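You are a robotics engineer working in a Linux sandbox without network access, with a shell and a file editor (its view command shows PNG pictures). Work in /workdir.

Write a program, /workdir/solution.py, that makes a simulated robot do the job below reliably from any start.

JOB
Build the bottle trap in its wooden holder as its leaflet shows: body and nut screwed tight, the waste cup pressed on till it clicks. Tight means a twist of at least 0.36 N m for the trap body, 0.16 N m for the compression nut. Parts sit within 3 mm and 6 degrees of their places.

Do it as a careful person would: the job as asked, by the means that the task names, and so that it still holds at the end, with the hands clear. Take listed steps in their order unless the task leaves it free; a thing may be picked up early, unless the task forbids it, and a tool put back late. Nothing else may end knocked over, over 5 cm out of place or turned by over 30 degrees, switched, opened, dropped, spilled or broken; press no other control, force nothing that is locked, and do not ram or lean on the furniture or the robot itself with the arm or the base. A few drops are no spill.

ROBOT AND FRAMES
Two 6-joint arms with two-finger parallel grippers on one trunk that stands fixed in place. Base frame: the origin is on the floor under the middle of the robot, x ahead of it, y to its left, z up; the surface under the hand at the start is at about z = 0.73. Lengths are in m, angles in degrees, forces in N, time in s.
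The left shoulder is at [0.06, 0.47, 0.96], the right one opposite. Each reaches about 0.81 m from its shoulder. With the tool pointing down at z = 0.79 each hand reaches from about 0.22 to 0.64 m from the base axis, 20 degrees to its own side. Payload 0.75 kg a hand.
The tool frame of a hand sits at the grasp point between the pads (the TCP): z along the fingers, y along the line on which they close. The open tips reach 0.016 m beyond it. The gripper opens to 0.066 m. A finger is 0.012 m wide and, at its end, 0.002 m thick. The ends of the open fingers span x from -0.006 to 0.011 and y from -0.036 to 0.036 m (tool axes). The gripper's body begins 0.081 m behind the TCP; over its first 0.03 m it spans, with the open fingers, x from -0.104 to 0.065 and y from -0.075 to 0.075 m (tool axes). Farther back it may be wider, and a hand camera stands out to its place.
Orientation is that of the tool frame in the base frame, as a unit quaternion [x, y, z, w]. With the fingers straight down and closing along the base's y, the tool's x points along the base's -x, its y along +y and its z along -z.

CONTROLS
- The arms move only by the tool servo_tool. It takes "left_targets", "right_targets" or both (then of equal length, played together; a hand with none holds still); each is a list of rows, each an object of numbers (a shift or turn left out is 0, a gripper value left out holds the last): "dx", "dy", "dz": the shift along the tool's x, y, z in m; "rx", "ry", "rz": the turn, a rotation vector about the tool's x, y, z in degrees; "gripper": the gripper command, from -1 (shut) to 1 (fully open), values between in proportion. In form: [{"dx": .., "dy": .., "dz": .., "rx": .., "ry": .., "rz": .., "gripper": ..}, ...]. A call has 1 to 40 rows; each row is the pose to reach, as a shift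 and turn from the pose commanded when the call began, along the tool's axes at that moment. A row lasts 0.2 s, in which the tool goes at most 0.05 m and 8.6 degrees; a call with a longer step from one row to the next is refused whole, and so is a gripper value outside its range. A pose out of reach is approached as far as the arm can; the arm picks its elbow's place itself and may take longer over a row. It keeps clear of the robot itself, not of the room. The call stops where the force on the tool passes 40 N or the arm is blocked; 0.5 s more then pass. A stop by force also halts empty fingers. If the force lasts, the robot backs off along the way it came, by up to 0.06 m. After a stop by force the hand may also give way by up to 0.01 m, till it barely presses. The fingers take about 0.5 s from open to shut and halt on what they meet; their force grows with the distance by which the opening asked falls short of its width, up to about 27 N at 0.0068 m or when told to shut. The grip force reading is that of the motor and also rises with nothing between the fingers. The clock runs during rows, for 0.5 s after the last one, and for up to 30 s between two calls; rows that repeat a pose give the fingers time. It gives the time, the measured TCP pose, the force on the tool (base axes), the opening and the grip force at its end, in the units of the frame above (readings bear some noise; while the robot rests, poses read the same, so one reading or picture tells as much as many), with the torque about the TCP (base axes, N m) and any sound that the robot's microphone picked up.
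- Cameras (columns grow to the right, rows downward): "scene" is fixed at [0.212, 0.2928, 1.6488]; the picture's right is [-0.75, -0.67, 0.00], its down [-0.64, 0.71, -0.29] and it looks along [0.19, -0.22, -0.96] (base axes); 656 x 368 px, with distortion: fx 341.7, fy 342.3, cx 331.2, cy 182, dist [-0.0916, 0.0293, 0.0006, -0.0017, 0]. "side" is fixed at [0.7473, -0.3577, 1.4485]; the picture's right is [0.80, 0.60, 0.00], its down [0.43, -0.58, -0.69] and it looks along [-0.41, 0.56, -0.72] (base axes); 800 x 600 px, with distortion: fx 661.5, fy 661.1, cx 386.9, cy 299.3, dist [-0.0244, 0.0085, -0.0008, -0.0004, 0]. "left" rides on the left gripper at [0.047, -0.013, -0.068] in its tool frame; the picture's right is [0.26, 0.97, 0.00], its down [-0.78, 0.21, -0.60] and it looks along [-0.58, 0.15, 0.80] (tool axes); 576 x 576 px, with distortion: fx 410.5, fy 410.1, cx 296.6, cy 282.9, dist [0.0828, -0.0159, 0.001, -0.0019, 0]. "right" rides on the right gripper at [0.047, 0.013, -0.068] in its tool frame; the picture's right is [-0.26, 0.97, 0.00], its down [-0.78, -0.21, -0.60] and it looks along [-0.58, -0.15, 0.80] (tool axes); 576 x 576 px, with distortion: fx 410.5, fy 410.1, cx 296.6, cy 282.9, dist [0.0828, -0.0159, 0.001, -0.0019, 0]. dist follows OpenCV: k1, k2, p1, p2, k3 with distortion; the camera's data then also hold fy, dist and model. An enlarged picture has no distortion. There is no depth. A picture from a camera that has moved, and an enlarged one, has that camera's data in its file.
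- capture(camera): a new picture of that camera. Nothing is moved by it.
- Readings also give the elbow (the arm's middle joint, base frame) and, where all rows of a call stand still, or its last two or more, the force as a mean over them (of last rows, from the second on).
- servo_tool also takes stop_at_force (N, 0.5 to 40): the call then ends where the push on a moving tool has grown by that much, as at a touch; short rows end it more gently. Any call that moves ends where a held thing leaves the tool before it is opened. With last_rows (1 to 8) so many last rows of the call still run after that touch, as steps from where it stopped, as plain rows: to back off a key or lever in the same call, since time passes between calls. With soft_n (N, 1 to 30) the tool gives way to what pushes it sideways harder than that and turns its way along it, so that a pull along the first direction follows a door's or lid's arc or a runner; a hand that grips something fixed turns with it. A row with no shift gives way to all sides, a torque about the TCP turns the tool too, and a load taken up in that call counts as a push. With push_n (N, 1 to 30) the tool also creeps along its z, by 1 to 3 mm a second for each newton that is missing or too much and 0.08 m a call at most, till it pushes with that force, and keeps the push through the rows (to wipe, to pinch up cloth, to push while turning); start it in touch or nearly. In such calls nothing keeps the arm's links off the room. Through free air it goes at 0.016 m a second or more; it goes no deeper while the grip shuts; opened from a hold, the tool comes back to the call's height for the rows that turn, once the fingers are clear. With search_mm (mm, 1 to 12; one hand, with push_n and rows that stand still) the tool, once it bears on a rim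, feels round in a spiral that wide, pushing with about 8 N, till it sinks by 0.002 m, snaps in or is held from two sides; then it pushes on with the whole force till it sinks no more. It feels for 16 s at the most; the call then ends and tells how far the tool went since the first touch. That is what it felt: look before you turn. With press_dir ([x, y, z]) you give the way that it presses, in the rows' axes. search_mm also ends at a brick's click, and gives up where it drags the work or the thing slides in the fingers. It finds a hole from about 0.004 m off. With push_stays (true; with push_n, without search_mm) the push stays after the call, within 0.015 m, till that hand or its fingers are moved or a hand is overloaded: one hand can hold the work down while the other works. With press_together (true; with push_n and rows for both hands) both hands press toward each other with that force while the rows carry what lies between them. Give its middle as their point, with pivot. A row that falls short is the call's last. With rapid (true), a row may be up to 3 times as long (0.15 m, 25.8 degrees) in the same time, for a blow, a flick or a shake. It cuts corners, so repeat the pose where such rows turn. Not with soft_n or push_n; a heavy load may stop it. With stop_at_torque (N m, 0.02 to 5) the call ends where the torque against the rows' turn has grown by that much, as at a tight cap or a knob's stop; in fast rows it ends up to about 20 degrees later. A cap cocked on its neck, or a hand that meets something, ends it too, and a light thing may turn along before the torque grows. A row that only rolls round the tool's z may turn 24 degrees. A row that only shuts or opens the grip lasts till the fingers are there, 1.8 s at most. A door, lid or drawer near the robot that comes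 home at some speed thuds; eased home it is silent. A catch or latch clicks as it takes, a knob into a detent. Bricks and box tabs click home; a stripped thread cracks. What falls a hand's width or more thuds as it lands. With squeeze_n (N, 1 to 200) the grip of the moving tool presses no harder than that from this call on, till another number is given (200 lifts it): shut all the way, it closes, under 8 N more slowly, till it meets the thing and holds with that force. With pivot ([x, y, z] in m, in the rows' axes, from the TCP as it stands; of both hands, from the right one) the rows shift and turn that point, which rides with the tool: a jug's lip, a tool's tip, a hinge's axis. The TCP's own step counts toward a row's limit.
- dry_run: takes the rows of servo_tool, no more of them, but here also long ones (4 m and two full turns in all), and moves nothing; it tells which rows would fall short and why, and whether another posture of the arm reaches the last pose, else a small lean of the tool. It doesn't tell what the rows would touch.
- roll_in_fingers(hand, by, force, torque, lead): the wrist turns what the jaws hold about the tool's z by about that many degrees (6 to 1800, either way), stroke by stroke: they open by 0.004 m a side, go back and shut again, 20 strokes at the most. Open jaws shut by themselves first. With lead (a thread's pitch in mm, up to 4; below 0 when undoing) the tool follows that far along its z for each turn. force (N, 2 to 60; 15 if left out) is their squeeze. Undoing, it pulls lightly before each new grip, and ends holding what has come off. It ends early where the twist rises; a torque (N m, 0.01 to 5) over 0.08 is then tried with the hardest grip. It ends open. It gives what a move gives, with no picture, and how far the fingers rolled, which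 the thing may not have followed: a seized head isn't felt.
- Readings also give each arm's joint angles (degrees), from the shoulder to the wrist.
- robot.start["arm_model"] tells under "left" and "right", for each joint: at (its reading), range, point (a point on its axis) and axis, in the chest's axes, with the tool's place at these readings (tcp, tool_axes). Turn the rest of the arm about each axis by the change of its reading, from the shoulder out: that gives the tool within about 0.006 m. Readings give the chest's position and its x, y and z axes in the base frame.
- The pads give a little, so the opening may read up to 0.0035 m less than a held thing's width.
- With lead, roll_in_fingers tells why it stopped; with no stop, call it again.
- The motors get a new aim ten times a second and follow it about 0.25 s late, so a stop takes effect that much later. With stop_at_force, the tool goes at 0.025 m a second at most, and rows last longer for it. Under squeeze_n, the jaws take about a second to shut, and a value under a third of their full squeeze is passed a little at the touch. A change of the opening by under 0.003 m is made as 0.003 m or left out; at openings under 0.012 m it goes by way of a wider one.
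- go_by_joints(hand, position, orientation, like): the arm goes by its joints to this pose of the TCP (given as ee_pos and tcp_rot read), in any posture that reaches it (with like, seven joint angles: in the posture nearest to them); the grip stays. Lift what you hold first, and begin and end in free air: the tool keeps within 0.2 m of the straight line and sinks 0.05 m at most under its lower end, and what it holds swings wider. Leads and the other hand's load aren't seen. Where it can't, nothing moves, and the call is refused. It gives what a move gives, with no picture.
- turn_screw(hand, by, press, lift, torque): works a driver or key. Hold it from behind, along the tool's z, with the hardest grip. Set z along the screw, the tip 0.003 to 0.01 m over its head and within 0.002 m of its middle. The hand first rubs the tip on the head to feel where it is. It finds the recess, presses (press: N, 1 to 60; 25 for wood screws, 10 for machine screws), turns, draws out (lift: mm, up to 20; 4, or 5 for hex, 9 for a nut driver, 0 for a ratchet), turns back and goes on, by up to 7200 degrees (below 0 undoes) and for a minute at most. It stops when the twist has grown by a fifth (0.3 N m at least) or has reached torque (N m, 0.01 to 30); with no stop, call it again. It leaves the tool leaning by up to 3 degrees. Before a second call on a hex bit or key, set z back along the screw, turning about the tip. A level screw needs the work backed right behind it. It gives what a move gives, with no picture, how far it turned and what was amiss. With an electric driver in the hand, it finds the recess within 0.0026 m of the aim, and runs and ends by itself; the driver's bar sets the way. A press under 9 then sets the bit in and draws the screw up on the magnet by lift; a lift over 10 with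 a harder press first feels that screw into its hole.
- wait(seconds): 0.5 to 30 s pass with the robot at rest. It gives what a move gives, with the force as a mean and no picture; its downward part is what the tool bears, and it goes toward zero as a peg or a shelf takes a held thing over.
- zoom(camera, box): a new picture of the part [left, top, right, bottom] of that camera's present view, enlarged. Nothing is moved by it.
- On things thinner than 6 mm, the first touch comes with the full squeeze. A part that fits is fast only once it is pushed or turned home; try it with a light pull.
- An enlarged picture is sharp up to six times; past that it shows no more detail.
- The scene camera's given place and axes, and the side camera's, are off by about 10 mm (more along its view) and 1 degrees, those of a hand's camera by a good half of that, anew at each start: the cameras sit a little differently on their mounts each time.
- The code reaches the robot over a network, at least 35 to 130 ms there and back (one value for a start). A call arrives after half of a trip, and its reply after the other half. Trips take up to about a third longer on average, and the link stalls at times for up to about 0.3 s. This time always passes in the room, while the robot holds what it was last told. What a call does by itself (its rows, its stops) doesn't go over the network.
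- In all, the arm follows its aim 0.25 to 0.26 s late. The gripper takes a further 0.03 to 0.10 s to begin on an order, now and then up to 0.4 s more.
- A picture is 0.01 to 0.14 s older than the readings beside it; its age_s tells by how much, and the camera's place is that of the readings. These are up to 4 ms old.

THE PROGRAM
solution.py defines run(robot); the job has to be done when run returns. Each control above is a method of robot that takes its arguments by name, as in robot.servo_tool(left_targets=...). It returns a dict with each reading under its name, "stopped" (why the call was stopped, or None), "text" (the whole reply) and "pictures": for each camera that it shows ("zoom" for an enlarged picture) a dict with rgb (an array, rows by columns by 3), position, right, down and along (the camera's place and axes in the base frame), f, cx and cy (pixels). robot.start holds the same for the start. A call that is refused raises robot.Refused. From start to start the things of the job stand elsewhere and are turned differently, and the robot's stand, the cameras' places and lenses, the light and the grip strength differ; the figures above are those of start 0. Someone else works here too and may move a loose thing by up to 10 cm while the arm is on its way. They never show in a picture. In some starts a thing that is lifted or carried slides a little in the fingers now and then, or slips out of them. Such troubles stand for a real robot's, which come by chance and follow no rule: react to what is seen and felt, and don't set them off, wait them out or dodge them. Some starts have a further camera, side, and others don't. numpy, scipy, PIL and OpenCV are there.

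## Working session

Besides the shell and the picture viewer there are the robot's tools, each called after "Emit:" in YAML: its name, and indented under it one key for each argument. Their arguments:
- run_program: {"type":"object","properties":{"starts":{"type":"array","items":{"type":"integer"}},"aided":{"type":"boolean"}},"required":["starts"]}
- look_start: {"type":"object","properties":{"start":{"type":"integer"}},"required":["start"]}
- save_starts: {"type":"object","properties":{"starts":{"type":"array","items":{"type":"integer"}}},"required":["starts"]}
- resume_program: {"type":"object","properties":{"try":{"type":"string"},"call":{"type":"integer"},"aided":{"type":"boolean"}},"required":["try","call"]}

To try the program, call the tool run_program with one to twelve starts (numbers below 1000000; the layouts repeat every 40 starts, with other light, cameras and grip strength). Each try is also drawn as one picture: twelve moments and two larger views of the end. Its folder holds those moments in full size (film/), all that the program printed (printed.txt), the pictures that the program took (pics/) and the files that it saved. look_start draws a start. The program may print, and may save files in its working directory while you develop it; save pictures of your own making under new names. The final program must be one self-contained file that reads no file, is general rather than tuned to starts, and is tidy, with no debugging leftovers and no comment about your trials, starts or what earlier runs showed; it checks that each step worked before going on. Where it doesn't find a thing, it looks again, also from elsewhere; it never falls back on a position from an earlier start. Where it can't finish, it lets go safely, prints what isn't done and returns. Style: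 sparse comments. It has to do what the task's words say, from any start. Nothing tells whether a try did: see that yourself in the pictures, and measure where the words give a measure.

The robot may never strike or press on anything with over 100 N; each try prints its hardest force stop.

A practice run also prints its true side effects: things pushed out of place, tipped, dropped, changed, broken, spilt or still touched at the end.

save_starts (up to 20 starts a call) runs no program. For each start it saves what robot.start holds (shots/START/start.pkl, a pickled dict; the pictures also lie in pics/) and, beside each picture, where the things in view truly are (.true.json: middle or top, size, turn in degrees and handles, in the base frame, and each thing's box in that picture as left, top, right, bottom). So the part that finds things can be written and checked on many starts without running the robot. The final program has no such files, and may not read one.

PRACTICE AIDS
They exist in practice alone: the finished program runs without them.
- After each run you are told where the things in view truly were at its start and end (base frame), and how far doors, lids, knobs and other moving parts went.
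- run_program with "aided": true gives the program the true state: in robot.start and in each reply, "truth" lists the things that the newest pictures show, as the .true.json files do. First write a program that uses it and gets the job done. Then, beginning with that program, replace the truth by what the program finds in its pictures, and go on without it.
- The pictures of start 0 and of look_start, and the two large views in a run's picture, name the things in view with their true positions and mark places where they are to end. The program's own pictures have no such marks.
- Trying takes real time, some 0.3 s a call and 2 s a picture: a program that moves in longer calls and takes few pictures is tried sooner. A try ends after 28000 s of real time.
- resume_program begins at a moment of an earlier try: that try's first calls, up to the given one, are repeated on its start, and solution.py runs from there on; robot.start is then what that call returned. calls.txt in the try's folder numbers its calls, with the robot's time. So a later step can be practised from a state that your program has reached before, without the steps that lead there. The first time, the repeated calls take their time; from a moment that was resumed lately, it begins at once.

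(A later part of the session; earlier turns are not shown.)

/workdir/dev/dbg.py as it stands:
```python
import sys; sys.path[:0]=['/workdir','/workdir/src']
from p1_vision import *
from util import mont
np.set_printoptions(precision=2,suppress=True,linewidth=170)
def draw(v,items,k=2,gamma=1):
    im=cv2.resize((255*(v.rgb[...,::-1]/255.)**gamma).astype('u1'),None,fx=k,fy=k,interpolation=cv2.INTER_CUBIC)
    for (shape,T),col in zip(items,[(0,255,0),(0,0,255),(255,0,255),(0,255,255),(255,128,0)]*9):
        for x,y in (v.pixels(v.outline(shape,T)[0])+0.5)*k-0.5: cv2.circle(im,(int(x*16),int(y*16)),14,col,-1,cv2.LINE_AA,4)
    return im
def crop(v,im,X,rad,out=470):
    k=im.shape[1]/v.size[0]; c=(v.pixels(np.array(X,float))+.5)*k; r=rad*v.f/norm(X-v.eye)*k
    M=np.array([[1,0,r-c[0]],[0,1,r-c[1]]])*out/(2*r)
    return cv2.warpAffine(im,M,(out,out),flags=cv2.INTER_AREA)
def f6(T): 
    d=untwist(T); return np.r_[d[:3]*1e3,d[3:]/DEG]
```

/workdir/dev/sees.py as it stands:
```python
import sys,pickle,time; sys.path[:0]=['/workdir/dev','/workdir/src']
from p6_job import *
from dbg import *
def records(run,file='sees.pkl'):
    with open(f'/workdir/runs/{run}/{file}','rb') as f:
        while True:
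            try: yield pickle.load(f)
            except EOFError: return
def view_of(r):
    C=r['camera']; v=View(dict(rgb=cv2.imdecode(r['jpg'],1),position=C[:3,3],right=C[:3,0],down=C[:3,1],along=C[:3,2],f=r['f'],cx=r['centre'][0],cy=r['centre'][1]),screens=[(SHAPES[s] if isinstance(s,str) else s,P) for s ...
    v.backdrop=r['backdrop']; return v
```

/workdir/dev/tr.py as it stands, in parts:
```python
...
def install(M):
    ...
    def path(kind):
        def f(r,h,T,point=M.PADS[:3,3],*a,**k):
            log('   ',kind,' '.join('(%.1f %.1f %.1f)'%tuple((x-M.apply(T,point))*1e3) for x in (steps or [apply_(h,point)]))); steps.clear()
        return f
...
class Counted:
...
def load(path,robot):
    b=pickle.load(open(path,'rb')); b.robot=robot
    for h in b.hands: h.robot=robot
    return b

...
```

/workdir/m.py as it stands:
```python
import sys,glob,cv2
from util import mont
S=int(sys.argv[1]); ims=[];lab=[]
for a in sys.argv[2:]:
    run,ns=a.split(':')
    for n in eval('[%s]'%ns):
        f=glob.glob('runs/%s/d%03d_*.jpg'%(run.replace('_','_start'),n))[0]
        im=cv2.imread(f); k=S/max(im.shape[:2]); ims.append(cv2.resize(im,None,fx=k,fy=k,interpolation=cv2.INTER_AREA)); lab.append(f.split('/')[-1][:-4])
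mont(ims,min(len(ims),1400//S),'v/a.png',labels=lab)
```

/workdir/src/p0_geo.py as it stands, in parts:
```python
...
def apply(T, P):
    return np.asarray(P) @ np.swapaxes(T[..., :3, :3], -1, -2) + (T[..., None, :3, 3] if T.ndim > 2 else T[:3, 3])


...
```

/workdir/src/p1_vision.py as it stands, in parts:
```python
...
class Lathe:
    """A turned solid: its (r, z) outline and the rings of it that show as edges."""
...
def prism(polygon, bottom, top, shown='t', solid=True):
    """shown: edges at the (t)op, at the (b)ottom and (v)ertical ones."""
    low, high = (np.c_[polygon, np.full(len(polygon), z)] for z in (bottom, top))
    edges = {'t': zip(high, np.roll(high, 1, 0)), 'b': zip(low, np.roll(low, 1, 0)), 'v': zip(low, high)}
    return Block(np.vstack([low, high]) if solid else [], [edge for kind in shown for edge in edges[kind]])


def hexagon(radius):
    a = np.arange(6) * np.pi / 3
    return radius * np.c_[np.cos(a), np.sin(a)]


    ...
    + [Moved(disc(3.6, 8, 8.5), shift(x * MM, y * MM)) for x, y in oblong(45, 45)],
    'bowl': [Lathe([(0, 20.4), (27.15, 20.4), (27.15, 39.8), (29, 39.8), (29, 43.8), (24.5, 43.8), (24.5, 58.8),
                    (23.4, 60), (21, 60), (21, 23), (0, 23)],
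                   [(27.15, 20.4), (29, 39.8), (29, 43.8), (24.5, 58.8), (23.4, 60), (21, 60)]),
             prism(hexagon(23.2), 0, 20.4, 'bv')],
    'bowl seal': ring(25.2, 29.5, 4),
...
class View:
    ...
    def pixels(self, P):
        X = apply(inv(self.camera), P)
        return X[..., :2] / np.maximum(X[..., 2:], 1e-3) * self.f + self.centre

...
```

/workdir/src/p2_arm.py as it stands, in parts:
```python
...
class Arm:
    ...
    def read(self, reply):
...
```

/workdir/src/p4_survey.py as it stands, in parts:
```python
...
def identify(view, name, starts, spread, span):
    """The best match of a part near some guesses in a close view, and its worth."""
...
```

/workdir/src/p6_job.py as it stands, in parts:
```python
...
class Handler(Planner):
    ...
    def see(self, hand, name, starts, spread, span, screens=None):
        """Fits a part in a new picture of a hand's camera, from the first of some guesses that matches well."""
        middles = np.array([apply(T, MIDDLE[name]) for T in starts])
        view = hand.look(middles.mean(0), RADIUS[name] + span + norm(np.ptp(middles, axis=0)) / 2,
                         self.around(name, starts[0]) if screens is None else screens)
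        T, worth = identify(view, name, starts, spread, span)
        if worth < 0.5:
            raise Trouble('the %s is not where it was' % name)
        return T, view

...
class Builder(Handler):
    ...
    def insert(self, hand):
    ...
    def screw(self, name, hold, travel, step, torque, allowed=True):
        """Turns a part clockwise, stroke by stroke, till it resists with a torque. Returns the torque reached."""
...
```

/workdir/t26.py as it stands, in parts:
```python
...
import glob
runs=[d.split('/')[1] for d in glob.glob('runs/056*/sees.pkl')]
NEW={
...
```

```bash
cd /workdir; awk '/checkpoint bowl seal call/,/checkpoint body call/' runs/058_start1/log.txt | cut -c1-190 | grep -v "^    settle\|^   load\|see check_load\|neck d\|^    lower"
```

```text
checkpoint bowl seal call 169
survey missing set() t=327 c=179
take body left w 42 lean 41 [  16.4   61.2   54.4   50.7   55.4 -117.3] t=327 c=179
  see spot body d [-0.2  0.3 -0.5  1.2 -0.2  3. ] at [618.3  73.6 759.6] lean 90.4 0.78 478 sh 0.85 #15 tone 0.17 -0.29
  see spot body d [-0.1  0.1 -0.5 -0.1 -0.  -0.5] at [618.2  73.1 759.7] lean 90.4 0.73 652 sh 0.95 #16 tone -0.41 -0.28
    grip 0.0 -> 40.6 33N
insert body t=350 c=194
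    grip 54.6 -> 54.5 0N
  see inspect body d [-0.  -0.4 -0.8  0.1 -0.1  1.1] at [508.2 -74.8 791.4] lean 0.3 0.70 602 sh 1.00 #19 tone 0.00 -0.27
  inspect body [51.1  0.5  0. ] t=379 c=209
  stroke body right 150
take body right w 42 lean 20 [-37.4  55.3  37.6 -19.4  85.6  85.6] t=379 c=209
  see spot body d [ 0.9  0.7 -0.6  0.1 -0.   0.6] at [507.7 -74.3 790.8] lean 0.1 0.80 375 sh 0.66 #20 tone -0.06 -0.12
  see spot body d [-0.  -0.2  0.6  0.  -0.  -1.7] at [508.  -74.3 791.4] lean 0.0 0.76 552 sh 0.84 #21 tone -0.01 -0.10
    grip 0.0 -> 40.3 33N
    wind 150.0 torques 0.04 0.05 0.02 -0.02 -0.00 -0.02 0.01 0.07 0.08 0.12 w 39.9 F [-16.1 -22.    0.3]
    grip 53.8 -> 54.1 0N
    grip 0.0 -> 40.3 33N
    wind 150.0 torques 0.05 0.06 0.08 0.09 0.07 0.10 0.12 0.22 0.17 0.22 w 39.9 F [-16.7 -21.5   1.1]
    grip 53.8 -> 54.1 0N
    grip 0.0 -> 40.3 33N
    wind 150.0 torques 0.09 0.10 0.05 0.08 0.08 0.14 0.19 0.22 0.18 0.27 w 39.9 F [-17.5 -21.4   1.6]
    grip 53.9 -> 54.1 0N
  see inspect body d [  0.1  -1.    0.1  -0.    0.6 -30. ] at [508.  -75.4 789. ] lean 0.6 0.73 543 sh 1.00 #22 tone 0.03 -0.14
  inspect body [48.8  1.2  0. ] t=488 c=268
  stroke body right 30
take body right w 58 lean 10 [-40.3  57.2  37.8  -9.4  83.7 -98.8] t=488 c=268
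  see spot body d [-0.6 -0.3 -0.4 -0.1  0.  31.6] at [508.  -75.5 788.6] lean 0.1 0.82 500 sh 0.93 #23 tone 0.04 -0.16
  see spot body d [-0.2  0.4  0.6 -0.  -0.   1.2] at [508.  -75.  789.2] lean 0.0 0.75 502 sh 0.92 #24 tone -0.04 -0.16
    grip 0.0 -> 57.4 33N
    wind 29.999999999999996 torques 0.03 0.05 0.10 0.10 0.09 0.08 0.08 0.09 0.11 0.10 0.07 0.07 w 57.1 F [23.7 21.7 -1.7]
    grip 66.0 -> 66.0 0N
   !! fit_part: the body is not tight
checkpoint trouble302 call 302
let go [None, None]
    grip 66.0 -> 66.0 0N
  see inspect body d [ 0.2 -0.2 -0.4 -0.4  0.4  3.2] at [507.9 -75.2 788.6] lean 0.5 0.75 535 sh 0.99 #25 tone -0.11 -0.17
  inspect body [48.4  0.8  0. ] t=552 c=308
  stroke body right 150
take body right w 42 lean 20 [-37.5  53.2  42.3 -19.3  81.5  81.5] t=552 c=308
  see spot body d [-1.  -0.1 -0.1 -0.1 -0.1  0.7] at [507.7 -74.6 788.5] lean 0.1 0.84 291 sh 0.52 #26 tone -0.05 -0.11
  see spot body d [ 0.1  0.1  0.6 -0.  -0.1 -0.1] at [507.9 -74.4 789.1] lean 0.1 0.77 435 sh 0.68 #27 tone -0.09 -0.11
    grip 0.0 -> 40.6 33N
    wind 150.0 torques 0.03 0.01 0.04 0.04 0.07 0.03 0.08 0.08 0.12 0.18 w 40.6 F [-17.1 -23.7   0.6]
    grip 53.8 -> 53.5 0N
    grip 0.0 -> 40.6 33N
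    wind 150.0 torques 0.09 0.08 0.19 0.12 0.08 0.07 0.10 0.19 0.19 0.23 w 40.6 F [-17.  -22.7   0.4]
    grip 53.8 -> 53.5 0N
    grip 0.0 -> 40.6 33N
    wind 135.00000000000003 torques 0.14 0.09 0.02 0.06 0.06 0.09 0.09 0.09 0.33 w 40.6 F [-15.2 -19.9   0.5]
    grip 54.6 -> 54.5 0N
  see inspect body d [ 0.9  0.2 -0.2 -0.6 -0.2  4. ] at [507.8 -75.3 786.5] lean 0.6 0.74 548 sh 0.98 #28 tone -0.14 -0.16
  inspect body [46.2  0.9  0. ] t=661 c=369
  stroke body right 30
take body right w 58 lean 10 [-43.5  49.4  53.1  -1.8  68.1  13.3] t=661 c=369
  see spot body d [-0.4 -0.5 -0.3 -0.1 -0.1  0.7] at [508.3 -74.8 786.2] lean 0.1 0.76 411 sh 0.78 #29 tone -0.29 -0.14
  see spot body d [ 0.4 -0.4  0.3 -0.2 -0.2 -0.3] at [508.  -75.  786.5] lean 0.3 0.72 490 sh 0.84 #30 tone -0.18 -0.13
    grip 0.0 -> 56.8 33N
    wind 12.5 torques 0.26 0.36 0.49 0.55 0.70 w 57.1 F [-4.6 -5.2  3.8]
    grip 66.0 -> 66.0 0N
  see inspect body d [ 0.3 -0.1  0.5 -0.3 -0.4  3.9] at [508.  -75.  786.9] lean 0.5 0.72 574 sh 1.00 #31 tone -0.07 -0.16
  inspect body [46.7  0.7  0. ] t=698 c=391
checkpoint body call 391
```

Emit:
run_program:
  starts: [5,9,10,11,13,14]

```text
start 5: the program ran to its end; ended at 1443 s after 779 calls; force stops 0; side effects: none; picture: runs/059_start5/film.png
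truly, at the start (base frame, m): trap bowl middle [0.432, 0.151, 0.76], turned -14.0 degrees; bowl seal middle [0.289, 0.11, 0.746], turned -100.0 degrees; inlet tube middle [0.374, -0.063, 0.782], turned -23.0 degrees; tube seal middle [0.275, 0.031, 0.747], turned -100.0 degrees; basket strainer middle [0.316, 0.222, 0.744], turned -90.0 degrees; trap body middle [0.487, 0.25, 0.756], turned 176.0 degrees; compression nut middle [0.274, -0.185, 0.742], turned -154.0 degrees; waste cup middle [0.578, 0.059, 0.749], turned 4.0 degrees; soap tank middle [0.31, 0.36, 0.753], turned -90.0 degrees; drip dish middle [0.395, 0.36, 0.738], turned -90.0 degrees; seal rest middle [0.283, 0.075, 0.737], turned -10.0 degrees; bristle head middle [0.49, 0.36, 0.749], turned -90.0 degrees; tank cap middle [0.565, 0.36, 0.739], turned -90.0 degrees; tube stand middle [0.525, -0.085, 0.747], turned -90.0 degrees; trap leaflet middle [0.748, 0.071, 0.863], turned -89.0 degrees
truly, at the end (base frame, m): trap bowl middle [0.435, 0.04, 0.768], turned -93.0 degrees; bowl seal middle [0.435, 0.041, 0.784], turned -2.0 degrees; inlet tube middle [0.436, 0.041, 0.853], turned -11.0 degrees; tube seal middle [0.435, 0.041, 0.872], turned -64.0 degrees; basket strainer middle [0.435, 0.042, 0.929], turned 34.0 degrees; trap body middle [0.428, 0.031, 0.826], turned -126.0 degrees; compression nut middle [0.435, 0.04, 0.867], turned 159.0 degrees; waste cup middle [0.436, 0.041, 0.911], turned 18.0 degrees; plate divider middle [0.375, -0.53, 0.778], turned -90.0 degrees; green tea towel middle [0.401, 0.709, 0.754], its own corners [[0.395, 0.727, 0.733], [0.489, 0.599, 0.745], [0.32, 0.634, 0.733], [0.361, 0.842, 0.733]], 23% lying open; plate divider middle [0.415, -0.53, 0.778],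 turned -90.0 degrees; plate divider middle [0.455, -0.53, 0.778], turned -90.0 degrees; plate divider middle [0.495, -0.53, 0.778], turned -90.0 degrees; divider block middle [0.455, -0.53, 0.741], turned -90.0 degrees; soap tank middle [0.31, 0.36, 0.753], turned -90.0 degrees; plate divider middle [0.535, -0.53, 0.778], turned -90.0 degrees
The trap is built.

start 9: the program ran to its end; ended at 1335 s after 753 calls; force stops 0; side effects: none; picture: runs/059_start9/film.png
truly, at the start (base frame, m): trap bowl middle [0.503, 0.309, 0.76], turned 82.0 degrees; bowl seal middle [0.301, 0.161, 0.746], turned -120.0 degrees; inlet tube middle [0.57, 0.063, 0.782], turned -179.0 degrees; tube seal middle [0.261, 0.092, 0.747], turned -120.0 degrees; basket strainer middle [0.433, 0.233, 0.744], turned -179.0 degrees; trap body middle [0.56, 0.16, 0.756], turned 141.0 degrees; compression nut middle [0.416, -0.076, 0.742], turned -172.0 degrees; waste cup middle [0.287, -0.077, 0.749], turned 73.0 degrees; tube stand middle [0.525, -0.035, 0.747], turned -90.0 degrees; seal rest middle [0.283, 0.131, 0.737], turned -30.0 degrees; bristle head middle [0.49, 0.41, 0.749], turned -90.0 degrees; drip dish middle [0.395, 0.41, 0.738], turned -90.0 degrees; soap tank middle [0.31, 0.41, 0.753], turned -90.0 degrees; tank cap middle [0.565, 0.41, 0.739], turned -90.0 degrees
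truly, at the end (base frame, m): trap bowl middle [0.435, 0.09, 0.768], turned 27.0 degrees; bowl seal middle [0.436, 0.09, 0.784], turned -46.0 degrees; inlet tube middle [0.436, 0.091, 0.853], turned 173.0 degrees; tube seal middle [0.435, 0.091, 0.872], turned 7.0 degrees; basket strainer middle [0.434, 0.092, 0.929], turned 149.0 degrees; trap body middle [0.444, 0.082, 0.826], turned -42.0 degrees; compression nut middle [0.435, 0.09, 0.867], turned 34.0 degrees; waste cup middle [0.436, 0.091, 0.911], turned 110.0 degrees; plate divider middle [0.375, -0.48, 0.778], turned -90.0 degrees; green tea towel middle [0.401, 0.759, 0.754], its own corners [[0.395, 0.777, 0.733], [0.489, 0.649, 0.745], [0.32, 0.684, 0.733], [0.361, 0.892, 0.733]], 23% lying open; plate divider middle [0.415, -0.48, 0.778], turned -90.0 degrees; plate divider middle [0.455, -0.48, 0.778], turned -90.0 degrees; soap tank middle [0.31, 0.41, 0.753], turned -90.0 degrees; plate divider middle [0.495, -0.48, 0.778], turned -90.0 degrees; divider block middle [0.455, -0.48, 0.741], turned -90.0 degrees
The trap is built.

start 10: the program ran to its end; ended at 1410 s after 810 calls; force stops 0; side effects: none; picture: runs/059_start10/film.png
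truly, at the start (base frame, m): trap bowl middle [0.56, -0.007, 0.76], turned -120.0 degrees; bowl seal middle [0.3, 0.019, 0.746], turned -110.0 degrees; inlet tube middle [0.265, -0.163, 0.782], turned -175.0 degrees; tube seal middle [0.273, -0.056, 0.747], turned -110.0 degrees; basket strainer middle [0.341, 0.207, 0.744], turned -70.0 degrees; trap body middle [0.548, 0.141, 0.756], turned 117.0 degrees; compression nut middle [0.399, -0.093, 0.742], turned -156.0 degrees; waste cup middle [0.39, -0.2, 0.749], turned -14.0 degrees; soap tank middle [0.31, 0.31, 0.753], turned -90.0 degrees; drip dish middle [0.395, 0.31, 0.738], turned -90.0 degrees; bristle head middle [0.49, 0.31, 0.749], turned -90.0 degrees; tank cap middle [0.565, 0.31, 0.739], turned -90.0 degrees; seal rest middle [0.288, -0.014, 0.737], turned -20.0 degrees; tube stand middle [0.525, -0.135, 0.747], turned -90.0 degrees
truly, at the end (base frame, m): trap bowl middle [0.435, -0.01, 0.768], turned -154.0 degrees; bowl seal middle [0.435, -0.01, 0.784], turned -102.0 degrees; inlet tube middle [0.435, -0.011, 0.853], turned 104.0 degrees; tube seal middle [0.435, -0.011, 0.872], turned -9.0 degrees; basket strainer middle [0.435, -0.011, 0.929], turned -162.0 degrees; trap body middle [0.439, -0.021, 0.826], turned -68.0 degrees; compression nut middle [0.435, -0.01, 0.867], turned -85.0 degrees; waste cup middle [0.435, -0.011, 0.911], turned -75.0 degrees; plate divider middle [0.375, -0.58, 0.778], turned -90.0 degrees; plate divider middle [0.415, -0.58, 0.778], turned -90.0 degrees; green tea towel middle [0.401, 0.659, 0.754], its own corners [[0.395, 0.677, 0.733], [0.489, 0.549, 0.745], [0.32, 0.584, 0.733], [0.361, 0.792, 0.733]], 23% lying open; plate divider middle [0.455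, -0.58, 0.778], turned -90.0 degrees; plate divider middle [0.495, -0.58, 0.778], turned -90.0 degrees; divider block middle [0.455, -0.58, 0.741], turned -90.0 degrees; plate divider middle [0.535, -0.58, 0.778], turned -90.0 degrees
Trouble: the nut does not run down its thread
The trap is built.

start 11: the program ran to its end; ended at 1430 s after 783 calls; force stops 0; side effects: none; picture: runs/059_start11/film.png
truly, at the start (base frame, m): trap bowl middle [0.464, 0.061, 0.76], turned -81.0 degrees; bowl seal middle [0.372, -0.203, 0.746], turned -76.0 degrees; inlet tube middle [0.578, -0.17, 0.782], turned -26.0 degrees; tube seal middle [0.391, -0.28, 0.747], turned -76.0 degrees; basket strainer middle [0.348, -0.008, 0.744], turned -13.0 degrees; trap body middle [0.623, 0.082, 0.756], turned -152.0 degrees; compression nut middle [0.609, -0.311, 0.742], turned 9.0 degrees; waste cup middle [0.596, -0.035, 0.749], turned -69.0 degrees; soap tank middle [0.36, 0.21, 0.753], turned -90.0 degrees; tube stand middle [0.524, -0.218, 0.747], turned -100.0 degrees; seal rest middle [0.38, -0.237, 0.737], turned 14.0 degrees; drip dish middle [0.445, 0.21, 0.738], turned -90.0 degrees; bristle head middle [0.54, 0.21, 0.749], turned -90.0 degrees; plate divider middle [0.505, -0.68, 0.778], turned -90.0 degrees; plate divider middle [0.545, -0.68, 0.778], turned -90.0 degrees; plate divider middle [0.585, -0.68, 0.778], turned -90.0 degrees
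truly, at the end (base frame, m): trap bowl middle [0.485, -0.11, 0.768], turned -154.0 degrees; bowl seal middle [0.485, -0.11, 0.784], turned -174.0 degrees; inlet tube middle [0.484, -0.111, 0.853], turned -25.0 degrees; tube seal middle [0.484, -0.11, 0.872], turned 156.0 degrees; basket strainer middle [0.484, -0.109, 0.929], turned -24.0 degrees; trap body middle [0.474, -0.106, 0.826], turned 159.0 degrees; compression nut middle [0.485, -0.11, 0.867], turned -152.0 degrees; waste cup middle [0.484, -0.111, 0.911], turned -18.0 degrees; plate divider middle [0.425, -0.68, 0.778], turned -90.0 degrees; green tea towel middle [0.451, 0.559, 0.754], its own corners [[0.445, 0.577, 0.733], [0.539, 0.449, 0.745], [0.37, 0.484, 0.733], [0.411, 0.692, 0.733]], 23% lying open; divider block middle [0.505, -0.68, 0.741], turned -90.0 degrees
The trap is built.

start 13: the program ran to its end; ended at 1512 s after 765 calls; force stops 0; side effects: none; picture: runs/059_start13/film.png
truly, at the start (base frame, m): trap bowl middle [0.313, 0.09, 0.76], turned -17.0 degrees; bowl seal middle [0.281, -0.022, 0.746], turned -81.0 degrees; inlet tube middle [0.447, -0.277, 0.782], turned -180.0 degrees; tube seal middle [0.294, -0.101, 0.747], turned -81.0 degrees; basket strainer middle [0.403, 0.003, 0.744], turned 67.0 degrees; trap body middle [0.536, 0.05, 0.756], turned 108.0 degrees; compression nut middle [0.581, -0.114, 0.742], turned 50.0 degrees; waste cup middle [0.339, -0.25, 0.749], turned 134.0 degrees; drip dish middle [0.395, 0.21, 0.738], turned -90.0 degrees; soap tank middle [0.31, 0.21, 0.753], turned -90.0 degrees; bristle head middle [0.49, 0.21, 0.749], turned -90.0 degrees; tank cap middle [0.565, 0.21, 0.739], turned -90.0 degrees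; seal rest middle [0.287, -0.056, 0.737], turned 9.0 degrees; tube stand middle [0.525, -0.235, 0.747], turned -90.0 degrees; trap leaflet middle [0.77, -0.067, 0.863], turned -93.0 degrees; plate divider middle [0.415, -0.68, 0.778], turned -90.0 degrees
truly, at the end (base frame, m): trap bowl middle [0.435, -0.11, 0.768], turned -33.0 degrees; bowl seal middle [0.435, -0.11, 0.784], turned 165.0 degrees; inlet tube middle [0.435, -0.11, 0.853], turned -170.0 degrees; tube seal middle [0.436, -0.11, 0.872], turned 149.0 degrees; basket strainer middle [0.437, -0.11, 0.929], turned 48.0 degrees; trap body middle [0.424, -0.108, 0.826], turned 170.0 degrees; compression nut middle [0.435, -0.11, 0.867], turned -102.0 degrees; waste cup middle [0.435, -0.11, 0.911], turned 65.0 degrees; plate divider middle [0.375, -0.68, 0.778], turned -90.0 degrees; plate divider middle [0.415, -0.68, 0.778], turned -90.0 degrees; plate divider middle [0.455, -0.68, 0.778], turned -90.0 degrees; green tea towel middle [0.401, 0.559, 0.754], its own corners [[0.395, 0.577, 0.733], [0.489, 0.449, 0.745], [0.32, 0.484, 0.733], [0.361, 0.692, 0.733]], 23% lying open; plate divider middle [0.495, -0.68, 0.778], turned -90.0 degrees; divider block middle [0.455, -0.68, 0.741], turned -90.0 degrees; plate divider middle [0.535, -0.68, 0.778], turned -90.0 degrees
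The trap is built.

start 14: the simulator could not run this start; take another
```

```bash
cd /workdir; awk '/checkpoint tube seal call/,/checkpoint nut call/' runs/059_start10/log.txt | cut -c1-190 | grep -v "^    settle\|^   load\|see check_load\|neck d\|^    lower\|grip"; cat > t31.py <<'E'
import sys,re,glob,numpy as np
for d in sorted(glob.glob('runs/%s*/log.txt'%sys.argv[1])):
    o=[];hov={}
    for l in open(d):
        m=re.match(r'  see (check_load|spot) ([a-z ]+) d \[(.*?)\].* (0\.\d\d) \d+ sh (\S+) #(\d+)',l)
        if m:
            x=np.array(m[3].split(),float)
            if np.abs(x[:3]).max()>(2.5 if m[1]=='check_load' else 5) or np.abs(x[3:5]).max()>4 or float(m[4])<0.62: o.append('%s %s #%s %s %s'%(m[1][:5],m[2],m[6],x.round(0).astype(int).tolist(),m[4]))
            last=m[2]
        if 'neck d' in l: hov[last]=hov.get(last,0)+1
        if '!!' in l or 'FAIL' in l or 'reply' in l or 'set down' in l: o.append(l.strip()[:90])
    print(d.split('/')[1],hov); print('   '+'\n   '.join(o))
E
python t31.py 05[89]
```

```text
checkpoint tube seal call 483
survey missing set() t=861 c=497
take nut right w 53 lean 20 [ -40.2   42.2   89.7  -27.1   42.7 -104.9] t=861 c=497
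  see spot nut d [ 0.7 -0.3  0.8 -0.  -0.6 -0. ] at [400.2 -82.7 731. ] lean 0.1 0.92 577 sh 1.00 #48 tone 0.67 -0.16
  see spot nut d [ 0.4  0.3  0.1  0.7 -1.4 -0. ] at [400.6 -82.4 731.1] lean 1.6 0.86 714 sh 1.00 #49 tone 0.63 -0.15
insert nut t=890 c=512
  see inspect nut d [-0.4 -2.6 -0.4 -0.2 -0.2 -0. ] at [435.8   0.9 861.5] lean 0.2 0.82 457 sh 0.63 #52 tone 0.53 -0.16
  inspect nut [59.6  1.3  0. ] t=943 c=539
  stroke nut right 140
take nut right w 53 lean 20 [-44.1  53.1  40.  -19.2  83.3  72.4] t=943 c=539
  see spot nut d [-0.  -0.3  0.4 -0.1 -0.1  0. ] at [435.5   1.1 861.9] lean 0.1 0.87 498 sh 0.59 #53 tone 0.27 -0.16
  see spot nut d [ 0.2  0.  -0.3 -0.1 -0.1 -0. ] at [435.5   1.  861.6] lean 0.2 0.87 489 sh 0.58 #54 tone -0.05 -0.15
    wind 140.0 torques -0.04 -0.02 -0.01 -0.02 -0.04 -0.00 0.02 0.03 -0.02 w 51.3 F [-12.6 -23.8  -0.1]
    wind 140.0 torques 0.12 0.06 0.02 0.03 0.05 0.01 -0.03 0.04 -0.02 w 52.7 F [-14.6 -24.9   0.3]
    wind 140.0 torques 0.05 0.03 0.09 0.06 0.07 0.13 0.12 0.21 0.23 w 52.7 F [-15.6 -26.5   0.5]
    wind 140.0 torques 0.13 0.04 0.03 0.04 0.10 0.13 0.16 0.21 0.27 w 51.3 F [-16.5 -26.7   1.2]
  see inspect nut d [ 0.1 -0.1  0.3  0.  -0.1 -0. ] at [435.8   1.  858.8] lean 0.1 0.85 503 sh 0.70 #55 tone 0.39 -0.16
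  inspect nut [56.8  1.3  0. ] t=1091 c=619
   !! fit_part: the nut does not run down its thread
checkpoint trouble619 call 619
let go [None, None]
  see inspect nut d [-0.2 -0.1  0.4  0.1 -0.  -0. ] at [435.8   0.8 859.2] lean 0.1 0.84 501 sh 0.70 #56 tone 0.33 -0.16
  inspect nut [57.2  1.2  0. ] t=1102 c=625
  stroke nut right 140
take nut right w 53 lean 20 [-44.1  53.1  40.5 -19.2  82.9  72.6] t=1102 c=625
  see spot nut d [-0.2  0.3 -0.5  0.   0.2 -0. ] at [435.5   0.7 858.7] lean 0.2 0.83 517 sh 0.61 #57 tone 0.26 -0.16
  see spot nut d [-0.1  0.  -0.   0.   0.1 -0. ] at [435.5   0.8 858.6] lean 0.1 0.83 495 sh 0.59 #58 tone -0.08 -0.15
    wind 140.0 torques -0.06 0.00 -0.00 -0.05 -0.03 -0.03 -0.05 -0.00 0.02 w 52.7 F [-14.7 -25.1   0.1]
    wind 140.0 torques 0.01 0.05 0.01 -0.04 -0.01 -0.04 0.02 -0.04 -0.07 w 52.4 F [-15.  -24.1  -0.4]
    wind 77.77777777777777 torques -0.03 -0.05 0.06 0.22 0.96 w 51.3 F [ -9.2 -13.7   2.8]
  see inspect nut d [-0.  -0.4 -0.1  0.1 -0.  -0. ] at [435.9   0.6 856.5] lean 0.1 0.82 487 sh 0.68 #59 tone 0.47 -0.16
  inspect nut [54.5  1.1  0. ] t=1205 c=677
  stroke nut right 30
take nut right w 53 lean 10 [-49.9  49.   47.   -1.7  75.5   7.2] t=1205 c=677
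  see spot nut d [0.3 0.3 0.  0.2 0.  0. ] at [435.8   1.  856.5] lean 0.2 0.78 544 sh 0.64 #60 tone 0.20 -0.16
  see spot nut d [-0.3  0.3 -0.1  0.3  0.2 -0. ] at [435.5   0.8 856.5] lean 0.3 0.79 524 sh 0.61 #61 tone -0.12 -0.16
    wind 5.0 torques 0.13 0.49 w 52.7 F [-15.2 -21.3  -0.2]
  see inspect nut d [ 0.  -0.1  0.2  0.1  0.   0. ] at [435.7   0.8 856.6] lean 0.1 0.82 461 sh 0.65 #62 tone 0.28 -0.16
  inspect nut [54.6  1.2  0. ] t=1237 c=696
checkpoint nut call 696
058_start1 {'bowl seal': 2, 'tube seal': 5}
   !! fit_part: the body is not tight
   reply None {'heard': 'snap'}
059_start10 {'bowl seal': 5, 'tube seal': 3}
   check bowl seal #8 [0, 0, 2, 1, 6, 0] 0.88
   check body #24 [0, 0, 0, 0, 0, 0] 0.59
   check tube seal #39 [0, -1, 1, 0, 4, 0] 0.93
   !! fit_part: the nut does not run down its thread
   reply None {'heard': 'snap'}
059_start11 {'bowl seal': 4, 'tube seal': 2}
   set down cup t=256 c=109
   reply None {'heard': 'snap'}
059_start13 {'bowl seal': 3, 'tube seal': 3}
   set down body t=438 c=207
   reply None {'heard': 'snap'}
059_start14 {}
   
059_start5 {'bowl seal': 2, 'tube seal': 2}
   check tube seal #33 [1, 5, 0, 8, 0, 0] 0.93
   reply None {'heard': 'snap'}
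059_start9 {'bowl seal': 3, 'tube seal': 2}
   spot bowl #1 [0, -1, 0, 0, 0, 0] 0.60
   spot bowl #2 [0, 0, 0, 0, 0, 0] 0.58
   check bowl #3 [0, 0, 0, 0, 0, 0] 0.53
   check bowl #4 [-1, 0, 0, 0, 0, 0] 0.56
   reply None {'heard': 'snap'}
```

```bash
cd /workdir; ls runs/059_start9 | grep -v "^d[0-9]" | tr '\n' ' '; python m.py 460 059_9:1,2,3,4,5 059_10:24; grep -h "see spot" runs/059_start{5,9,10,11,13}/log.txt | awk '{print}' | grep -v "spot nut\|spot body" | cut -c1-100 | awk 'NR%2==1' | head -40
```

```text
body.pkl bowl seal.pkl bowl.pkl cal.pkl calls.txt cup.pkl film film.png log.txt moves.pkl nut.pkl pics printed.txt sees.pkl solution.py strainer.pkl trouble748.pkl tube seal.pkl tube.pkl   see spot bowl d [-1.1 -0.8  0.4 -0.3  0.6 -0. ] at [448.3 149.9 730.5] lean 0.4 0.76 420 sh 0.74 #
  see spot bowl seal d [ 0.1 -0.2  0.5 -0.3  0.3  0. ] at [304.9 110.8 744.5] lean 0.3 0.79 602 sh 0
  see spot tube d [ 0.1 -0.4  1.7 -0.1 -0.1  0. ] at [388.5 -63.7 731.8] lean 0.1 0.89 232 sh 0.68 #
  see spot tube seal d [ 1.   0.7  0.5  0.1  0.1 -0. ] at [290.8  32.8 744.6] lean 0.1 0.93 452 sh 1
  see spot cup d [-1.   0.4  0.4  0.1  0.5 -0. ] at [593.4  57.2 730.6] lean 0.0 0.89 408 sh 0.71 #5
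  see spot strainer d [-0.4 -0.8  1.2 -0.3  0.2  0. ] at [333.4 222.7 731.2] lean 0.1 0.95 242 sh 1.
  see spot bowl d [ 0.1 -1.2  0.4 -0.2  0.2 -0. ] at [512.9 336.8 730.4] lean 0.3 0.60 429 sh 0.75 #
  see spot bowl seal d [-0.6  1.1 -0.7 -0.1  0.7  0. ] at [306.8 192.7 743.3] lean 0.6 0.79 512 sh 0
  see spot tube d [-0.5 -0.7  1.8  0.  -0.1 -0. ] at [576.4  89.3 731.8] lean 0.1 0.78 183 sh 0.55 #
  see spot tube seal d [-0.2  1.4 -0.8 -0.8  0.4 -0. ] at [266.3 123.8 743.3] lean 1.2 0.88 415 sh 0
  see spot cup d [-1.   1.6  1.   0.3 -0.   0. ] at [290.7 -46.  731.1] lean 0.1 0.83 556 sh 0.98 #5
  see spot strainer d [ 0.3 -0.3  0.5  0.   0.  -0. ] at [441.4 261.9 730.5] lean 0.4 0.85 318 sh 1.
  see spot bowl d [-0.   0.7  1.8 -0.1 -0.   0. ] at [561.1   3.6 731.9] lean 0.1 0.78 432 sh 0.70 #
  see spot bowl seal d [-0.1 -0.1  0.7  0.   0.3 -0. ] at [300.9  29.7 744.7] lean 0.2 0.89 549 sh 0
  see spot tube d [-0.1 -0.3  0.6 -0.3  0.1  0. ] at [ 265.1 -152.5  730.6] lean 0.2 0.88 283 sh 0.8
  see spot tube seal d [-0.  -0.5  1.1 -0.2  0.2  0. ] at [258.2 -50.1 745.1] lean 0.3 0.93 420 sh 0
  see spot cup d [-0.2 -0.1  0.8  0.1  0.4  0. ] at [ 390.1 -190.2  731. ] lean 0.2 0.90 545 sh 0.94
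  see spot strainer d [-0.7 -0.5  1.  -0.1  0.3 -0. ] at [342.  218.6 731. ] lean 0.3 0.90 236 sh 0.
  see spot cup d [-0.7  0.6  2.3  0.1  0.3  0. ] at [578.2 -22.9 732.4] lean 0.2 0.84 492 sh 0.83 #1
  see spot bowl d [-0.2 -0.6  1.   0.1  0.1 -0. ] at [446.   71.9 731. ] lean 0.2 0.74 416 sh 0.69 #
  see spot bowl seal d [-0.4  0.4  0.2 -0.   0.5  0. ] at [ 354.3 -193.   744.3] lean 0.4 0.79 591 s
  see spot tube d [-1.1 -0.2  1.2  0.   0.1  0. ] at [ 560.7 -159.7  731.2] lean 0.2 0.74 343 sh 0.9
  see spot tube seal d [-0.   0.4  0.6  0.7 -0.2 -0. ] at [ 374.3 -270.9  744.6] lean 0.8 0.89 472 s
  see spot cup d [-1.6  0.3 -0.2 -0.   0.6 -0. ] at [301.3 109.7 730. ] lean 0.2 0.85 520 sh 0.92 #5
  see spot strainer d [-0.1 -0.9  1.  -0.3 -0.1 -0. ] at [330.1   1.8 731. ] lean 0.3 0.90 325 sh 1.
  see spot bowl d [-0.8 -0.4  0.2 -0.7  0.5  0. ] at [297.7  94.2 730.4] lean 0.5 0.72 402 sh 0.73 #
  see spot bowl seal d [-0.6  0.2 -0.1  0.1  0.2  0. ] at [265.2 -17.6 743.9] lean 0.2 0.80 551 sh 0
  see spot tube d [-0.9  0.6  1.  -0.  -0.2 -0. ] at [ 430.1 -274.2  731.1] lean 0.3 0.76 315 sh 0.9
  see spot tube seal d [-0.7 -0.1 -0.1  0.3  0.7  0. ] at [277.5 -97.1 744. ] lean 0.5 0.89 455 sh 1
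  see spot cup d [-0.9  0.4  0.7  0.2  0.3  0. ] at [ 321.6 -246.9  730.9] lean 0.3 0.83 549 sh 1.00
  see spot strainer d [-0.6  0.1  0.7 -0.   0.2 -0. ] at [387.3   6.7 730.7] lean 0.2 0.88 316 sh 1.
```

View /workdir/v/a.png

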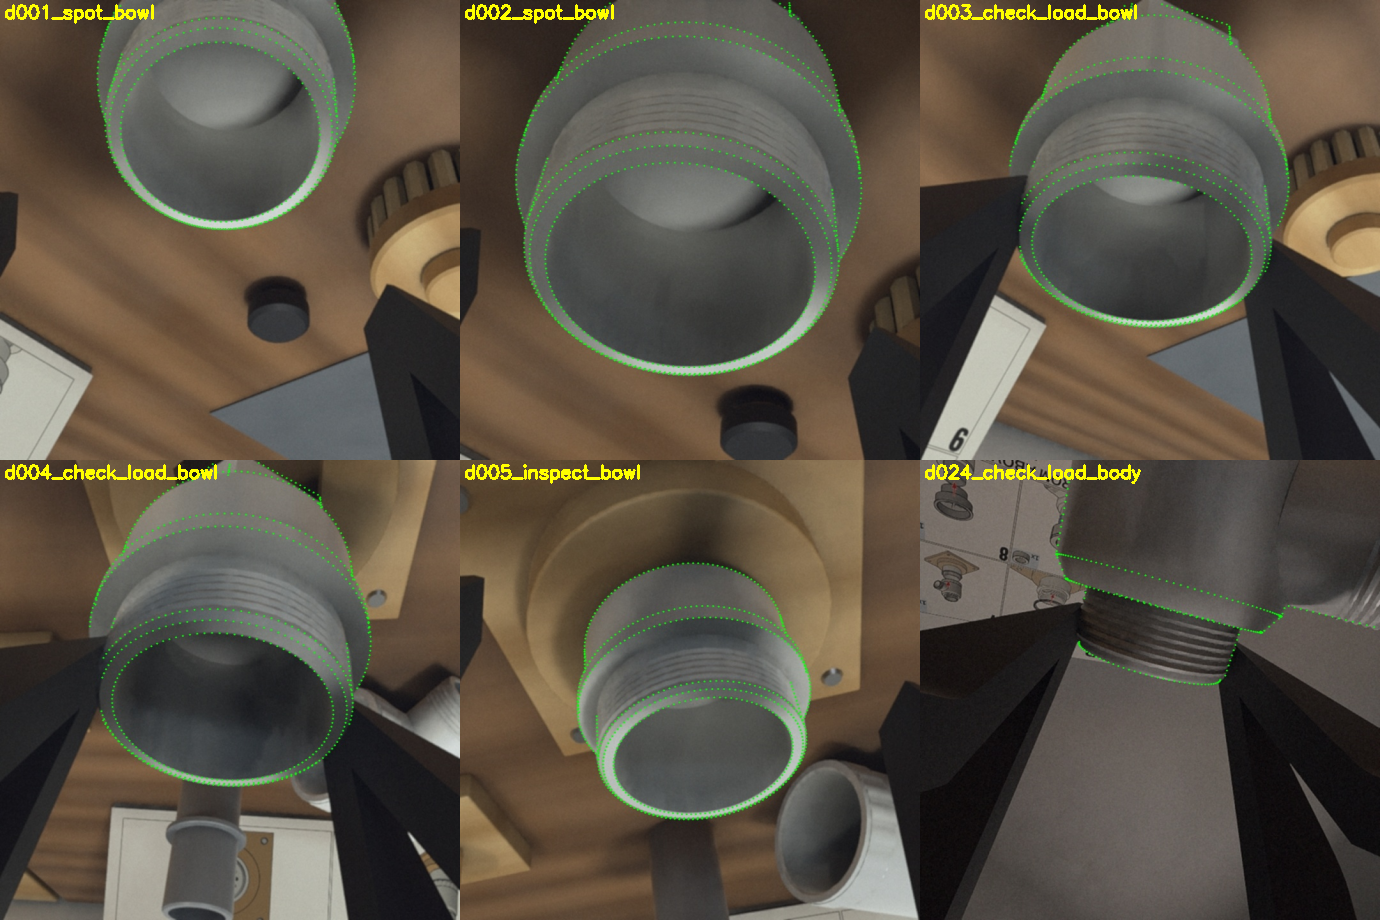

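```bash
cd /workdir; python - <<'E'
s=open('t26.py').read()
s=s.replace("runs/056*/sees.pkl","runs/05[689]*/sees.pkl").replace("NEW={","""NEW={
'bowl':([(0, 20.4), (27.15, 20.4), (27.15, 39.8), (29, 39.8), (29, 43.8), (24.5, 43.8), (24.5, 58.8),(23.4, 60), (21, 60), (21, 22), (0, 22)],[(27.15, 20.4), (29, 39.8), (29, 43.8),(24.5,43.8), (24.5, 58.8), (23.4, 60), (21, 60),(21,22)]),""")
open('t26.py','w').write(s)
E
python t26.py bowl & cat > t32.py <<'E'
import sys; sys.path.insert(0,'dev')
from sees import *
import glob
rng=np.random.default_rng(0); out={}
for run in ('059_start9','059_start10','056_start7'):
    for r in records(run):
        if r['caller'] not in('spot','check_load') or r['T'] is None or rng.random()<0.5: continue
        v=view_of(r)
        # paint the part out
        hull=cv2.convexHull(v.pixels(apply(r['T'],CORNERS[r['name']])).astype(np.int32)); m=np.zeros(v.valid.shape,np.uint8); cv2.fillConvexPoly(m,hull,255); m=cv2.dilate(m,np.ones((15,15)))
        src=cv2.imread('runs/%s/pics/%s'%(run,rng.choice([f.split('/')[-1] for f in sorted(glob.glob('runs/%s/pics/*_right.png'%run))[1:]])))[...,::-1]
        x,y=rng.integers(0,300),rng.integers(0,100); k=v.f/410/1.5; w=min(270,int(576/k)); rgb=cv2.resize(src[y:y+w,x:x+w],tuple(v.size.tolist()),interpolation=cv2.INTER_CUBIC)
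        r2=dict(r,jpg=cv2.imencode('.jpg',rgb)[1]); T,w=identify(view_of(r2),r['name'],r['starts'],*r['args'])
        out.setdefault(r['name'],[]).append(round(float(w),2))
for k,v in out.items(): print(k,sorted(v)[::-1])
E
python t32.py; wait
```

```text
bowl old 0.689
  0.673 min 0.56
  0.744 min 0.61
  0.744 min 0.61
  0.744 min 0.61
   (27.15,20.75) 0.83 n1161 | (29.15,39.85) 0.56 n1334 | (29.15,43.90) 0.84 n1611 | (24.45,43.95) 0.71 n1338 | (24.45,59.00) 0.77 n3159 | (23.40,60.00) 0.73 n3463 | (21.00,59.90) 0.90 n3480 | (21.05,21.75) 0.62 n815
bowl [0.22, 0.2, 0.2, 0.16, 0.16, 0.15, 0.14, 0.12, 0.1]
bowl seal [0.0, 0.0, 0.0, 0.0, 0.0, 0.0, 0.0, 0.0, 0.0, 0.0, 0.0, 0.0, 0.0, 0.0, 0.0, 0.0, 0.0, 0.0, 0.0, 0.0]
body [0.24, 0.23, 0.23, 0.19, 0.16, 0.16, 0.14, 0.13, 0.07]
tube [0.27, 0.24, 0.17, 0.14, 0.13, 0.09]
tube seal [0.0, 0.0, 0.0, 0.0, 0.0, 0.0, 0.0, 0.0, 0.0, 0.0, 0.0, 0.0, 0.0, 0.0, 0.0, 0.0, 0.0, 0.0, 0.0, 0.0, 0.0, 0.0, 0.0, 0.0, 0.0, 0.0, 0.0, 0.0]
nut [0.36, 0.32, 0.3, 0.3, 0.28, 0.24, 0.24, 0.23, 0.22, 0.21, 0.18, 0.17, 0.16, 0.15, 0.15]
cup [0.21, 0.2, 0.18, 0.12]
strainer [0.35, 0.29, 0.24, 0.24, 0.23, 0.18, 0.11]
```

```bash
cd /workdir; cat dev/res.py; cat > e.py <<'E'
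from dev.ed import *
cut(P1,"    'bowl': [Lathe(","             prism(hexagon(23.2)","""    'bowl': [Lathe([(0, 20.7), (27.15, 20.7), (27.15, 39.9), (29.1, 39.9), (29.1, 43.9), (24.5, 43.9), (24.5, 59),
                    (23.4, 60), (21, 60), (21, 22), (0, 22)],
                   [(27.15, 20.7), (29.1, 39.9), (29.1, 43.9), (24.5, 43.9), (24.5, 59), (23.4, 60), (21, 60), (21, 22)]),
""")
sub(P1,"prism(hexagon(23.2), 0, 20.4, 'bv')","prism(hexagon(23.2), 0, 20.7, 'bv')")
sub(P6,"if worth < 0.5:","if worth < 0.46:")
E
python e.py; cat > solution.py <<'E'
import sys; sys.path[:0]=['/workdir/dev','/workdir/src']
import tr, p6_job as M
import numpy as np
def run(robot):
    tr.install(M); r=tr.Counted(robot); b=tr.load('/workdir/runs/059_start10/nut.pkl',r)
    b.screw('nut',M.KNURL,60*M.DEG,2.5*M.DEG,5.0)
    print([h.sounds for h in b.hands])
E
grep "checkpoint" runs/059_start10/log.txt
```

```text
import sys; sys.path[:0]=['/workdir/dev','/workdir/src']
import tr, p6_job as M
def run(robot):
    tr.install(M); robot=tr.Counted(robot); robot.calls=CALL
    job=tr.load('/workdir/runs/CKPT.pkl',robot)
    if TROUBLE: job.persist(2,job.let_go)
    for name in [n for n in M.PARTS if n not in job.fixed][:COUNT]:
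        if not job.persist(TRIES,job.fit_part,name): print('failed',name); break
checkpoint cal call 77
checkpoint bowl call 128
checkpoint bowl seal call 192
checkpoint body call 369
checkpoint tube call 429
checkpoint tube seal call 483
checkpoint trouble619 call 619
checkpoint nut call 696
checkpoint cup call 761
checkpoint strainer call 805
checkpoint trouble805 call 805
```

Emit:
resume_program:
  try: "059_start10"
  call: 696

```text
start 10: the program crashed; ended at 1287 s after 31 calls; force stops 0; side effects: bt nut is still touched; picture: runs/060_start10/film.png
truly, at the start (base frame, m): trap bowl middle [0.56, -0.007, 0.76], turned -120.0 degrees; bowl seal middle [0.3, 0.019, 0.746], turned -110.0 degrees; inlet tube middle [0.265, -0.163, 0.782], turned -175.0 degrees; tube seal middle [0.273, -0.056, 0.747], turned -110.0 degrees; basket strainer middle [0.341, 0.207, 0.744], turned -70.0 degrees; trap body middle [0.548, 0.141, 0.756], turned 117.0 degrees; compression nut middle [0.399, -0.093, 0.742], turned -156.0 degrees; waste cup middle [0.39, -0.2, 0.749], turned -14.0 degrees; soap tank middle [0.31, 0.31, 0.753], turned -90.0 degrees; drip dish middle [0.395, 0.31, 0.738], turned -90.0 degrees; bristle head middle [0.49, 0.31, 0.749], turned -90.0 degrees; tank cap middle [0.565, 0.31, 0.739], turned -90.0 degrees; seal rest middle [0.288, -0.014, 0.737], turned -20.0 degrees; tube stand middle [0.525, -0.135, 0.747], turned -90.0 degrees
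truly, at the end (base frame, m): trap bowl middle [0.439, -0.015, 0.773], turned -150.0 degrees; bowl seal middle [0.441, -0.017, 0.789], turned -100.0 degrees; inlet tube middle [0.453, -0.032, 0.855], turned 110.0 degrees; tube seal middle [0.456, -0.036, 0.873], turned -3.0 degrees; basket strainer middle [0.341, 0.207, 0.744], turned -70.0 degrees; trap body middle [0.452, -0.036, 0.826], turned -66.0 degrees; compression nut middle [0.455, -0.034, 0.869], turned -84.0 degrees; waste cup middle [0.39, -0.2, 0.749], turned -14.0 degrees; tube stand middle [0.525, -0.135, 0.747], turned -90.0 degrees; seal rest middle [0.262, -0.014, 0.737], turned -5.0 degrees; trap leaflet middle [0.762, 0.027, 0.863], turned -95.0 degrees; plate divider middle [0.375, -0.58, 0.778], turned -90.0 degrees; bristle head middle [0.49, 0.31, 0.749], turned -90.0 degrees; drip dish middle [0.395, 0.31, 0.738], turned -90.0 degrees; plate divider middle [0.415, -0.58, 0.778], turned -90.0 degrees; soap tank middle [0.31, 0.31, 0.753], turned -90.0 degrees
Traceback (most recent call last):
  File "solution.py", line 6, in run
    b.screw('nut',M.KNURL,60*M.DEG,2.5*M.DEG,5.0)
    ~~~~~~~^^^^^^^^^^^^^^^^^^^^^^^^^^^^^^^^^^^^^^
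  File "/workdir/src/p6_job.py", line 326, in screw
    gone, reached = hand.wind(shift(z=-0.5 * MM) @ T, centre, angle, step, torque)
                    ~~~~~~~~~^^^^^^^^^^^^^^^^^^^^^^^^^^^^^^^^^^^^^^^^^^^^^^^^^^^^^
  File "/workdir/dev/tr.py", line 22, in g
    try: r=f(s,*a,**k)
           ~^^^^^^^^^^
  File "/workdir/src/p3_hand.py", line 123, in wind
    self.follow(self.joints_for(screwed(T, centre, angles)))
    ~~~~~~~~~~~^^^^^^^^^^^^^^^^^^^^^^^^^^^^^^^^^^^^^^^^^^^^^
  File "/workdir/src/p2_arm.py", line 178, in follow
    self.send(aims + aims[-1:], grip)
    ~~~~~~~~~^^^^^^^^^^^^^^^^^^^^^^^^
  File "/workdir/dev/tr.py", line 97, in send
    send0(h,aims,grip)
    ~~~~~^^^^^^^^^^^^^
  File "/workdir/src/p2_arm.py", line 164, in send
    raise Trouble('the %s arm was stopped: %s' % (self.side, halt))
p0_geo.Trouble: the left arm was stopped: stopped in row 4 (left hand): the held thing left the tool; the commanded pose is now the measured one
```

```bash
cd /workdir; cut -c1-260 runs/060*/log.txt
```

```text
  stroke nut left 60
take nut left w 53 lean 20 [ 55.8  45.6  54.6 -11.7  64.2  47.4] t=1237 c=0
  see spot nut d [-0.1 -0.6 -0.4  0.2  0.4 -0. ] at [436.3   0.4 856.2] lean 0.4 0.80 494 sh 0.60 #1 tone 0.14 -0.33
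  see spot nut d [0.4 0.5 0.2 0.2 0.1 0. ] at [436.2   1.1 856.3] lean 0.2 0.80 527 sh 0.62 #2 tone -0.20 -0.33
    settle (-0.7 0.1 0.0)
    lower (-0.6 -0.6 -0.5)
    settle (-0.6 -0.6 0.3)
    grip 0.0 -> 51.3 30N
    reply stopped in row 4 (left hand): the held thing left the tool; the commanded pose is now the measured one {}
   !! wind: the left arm was stopped: stopped in row 4 (left hand): the held thing left the tool; the commanded pose is now the measured one
```

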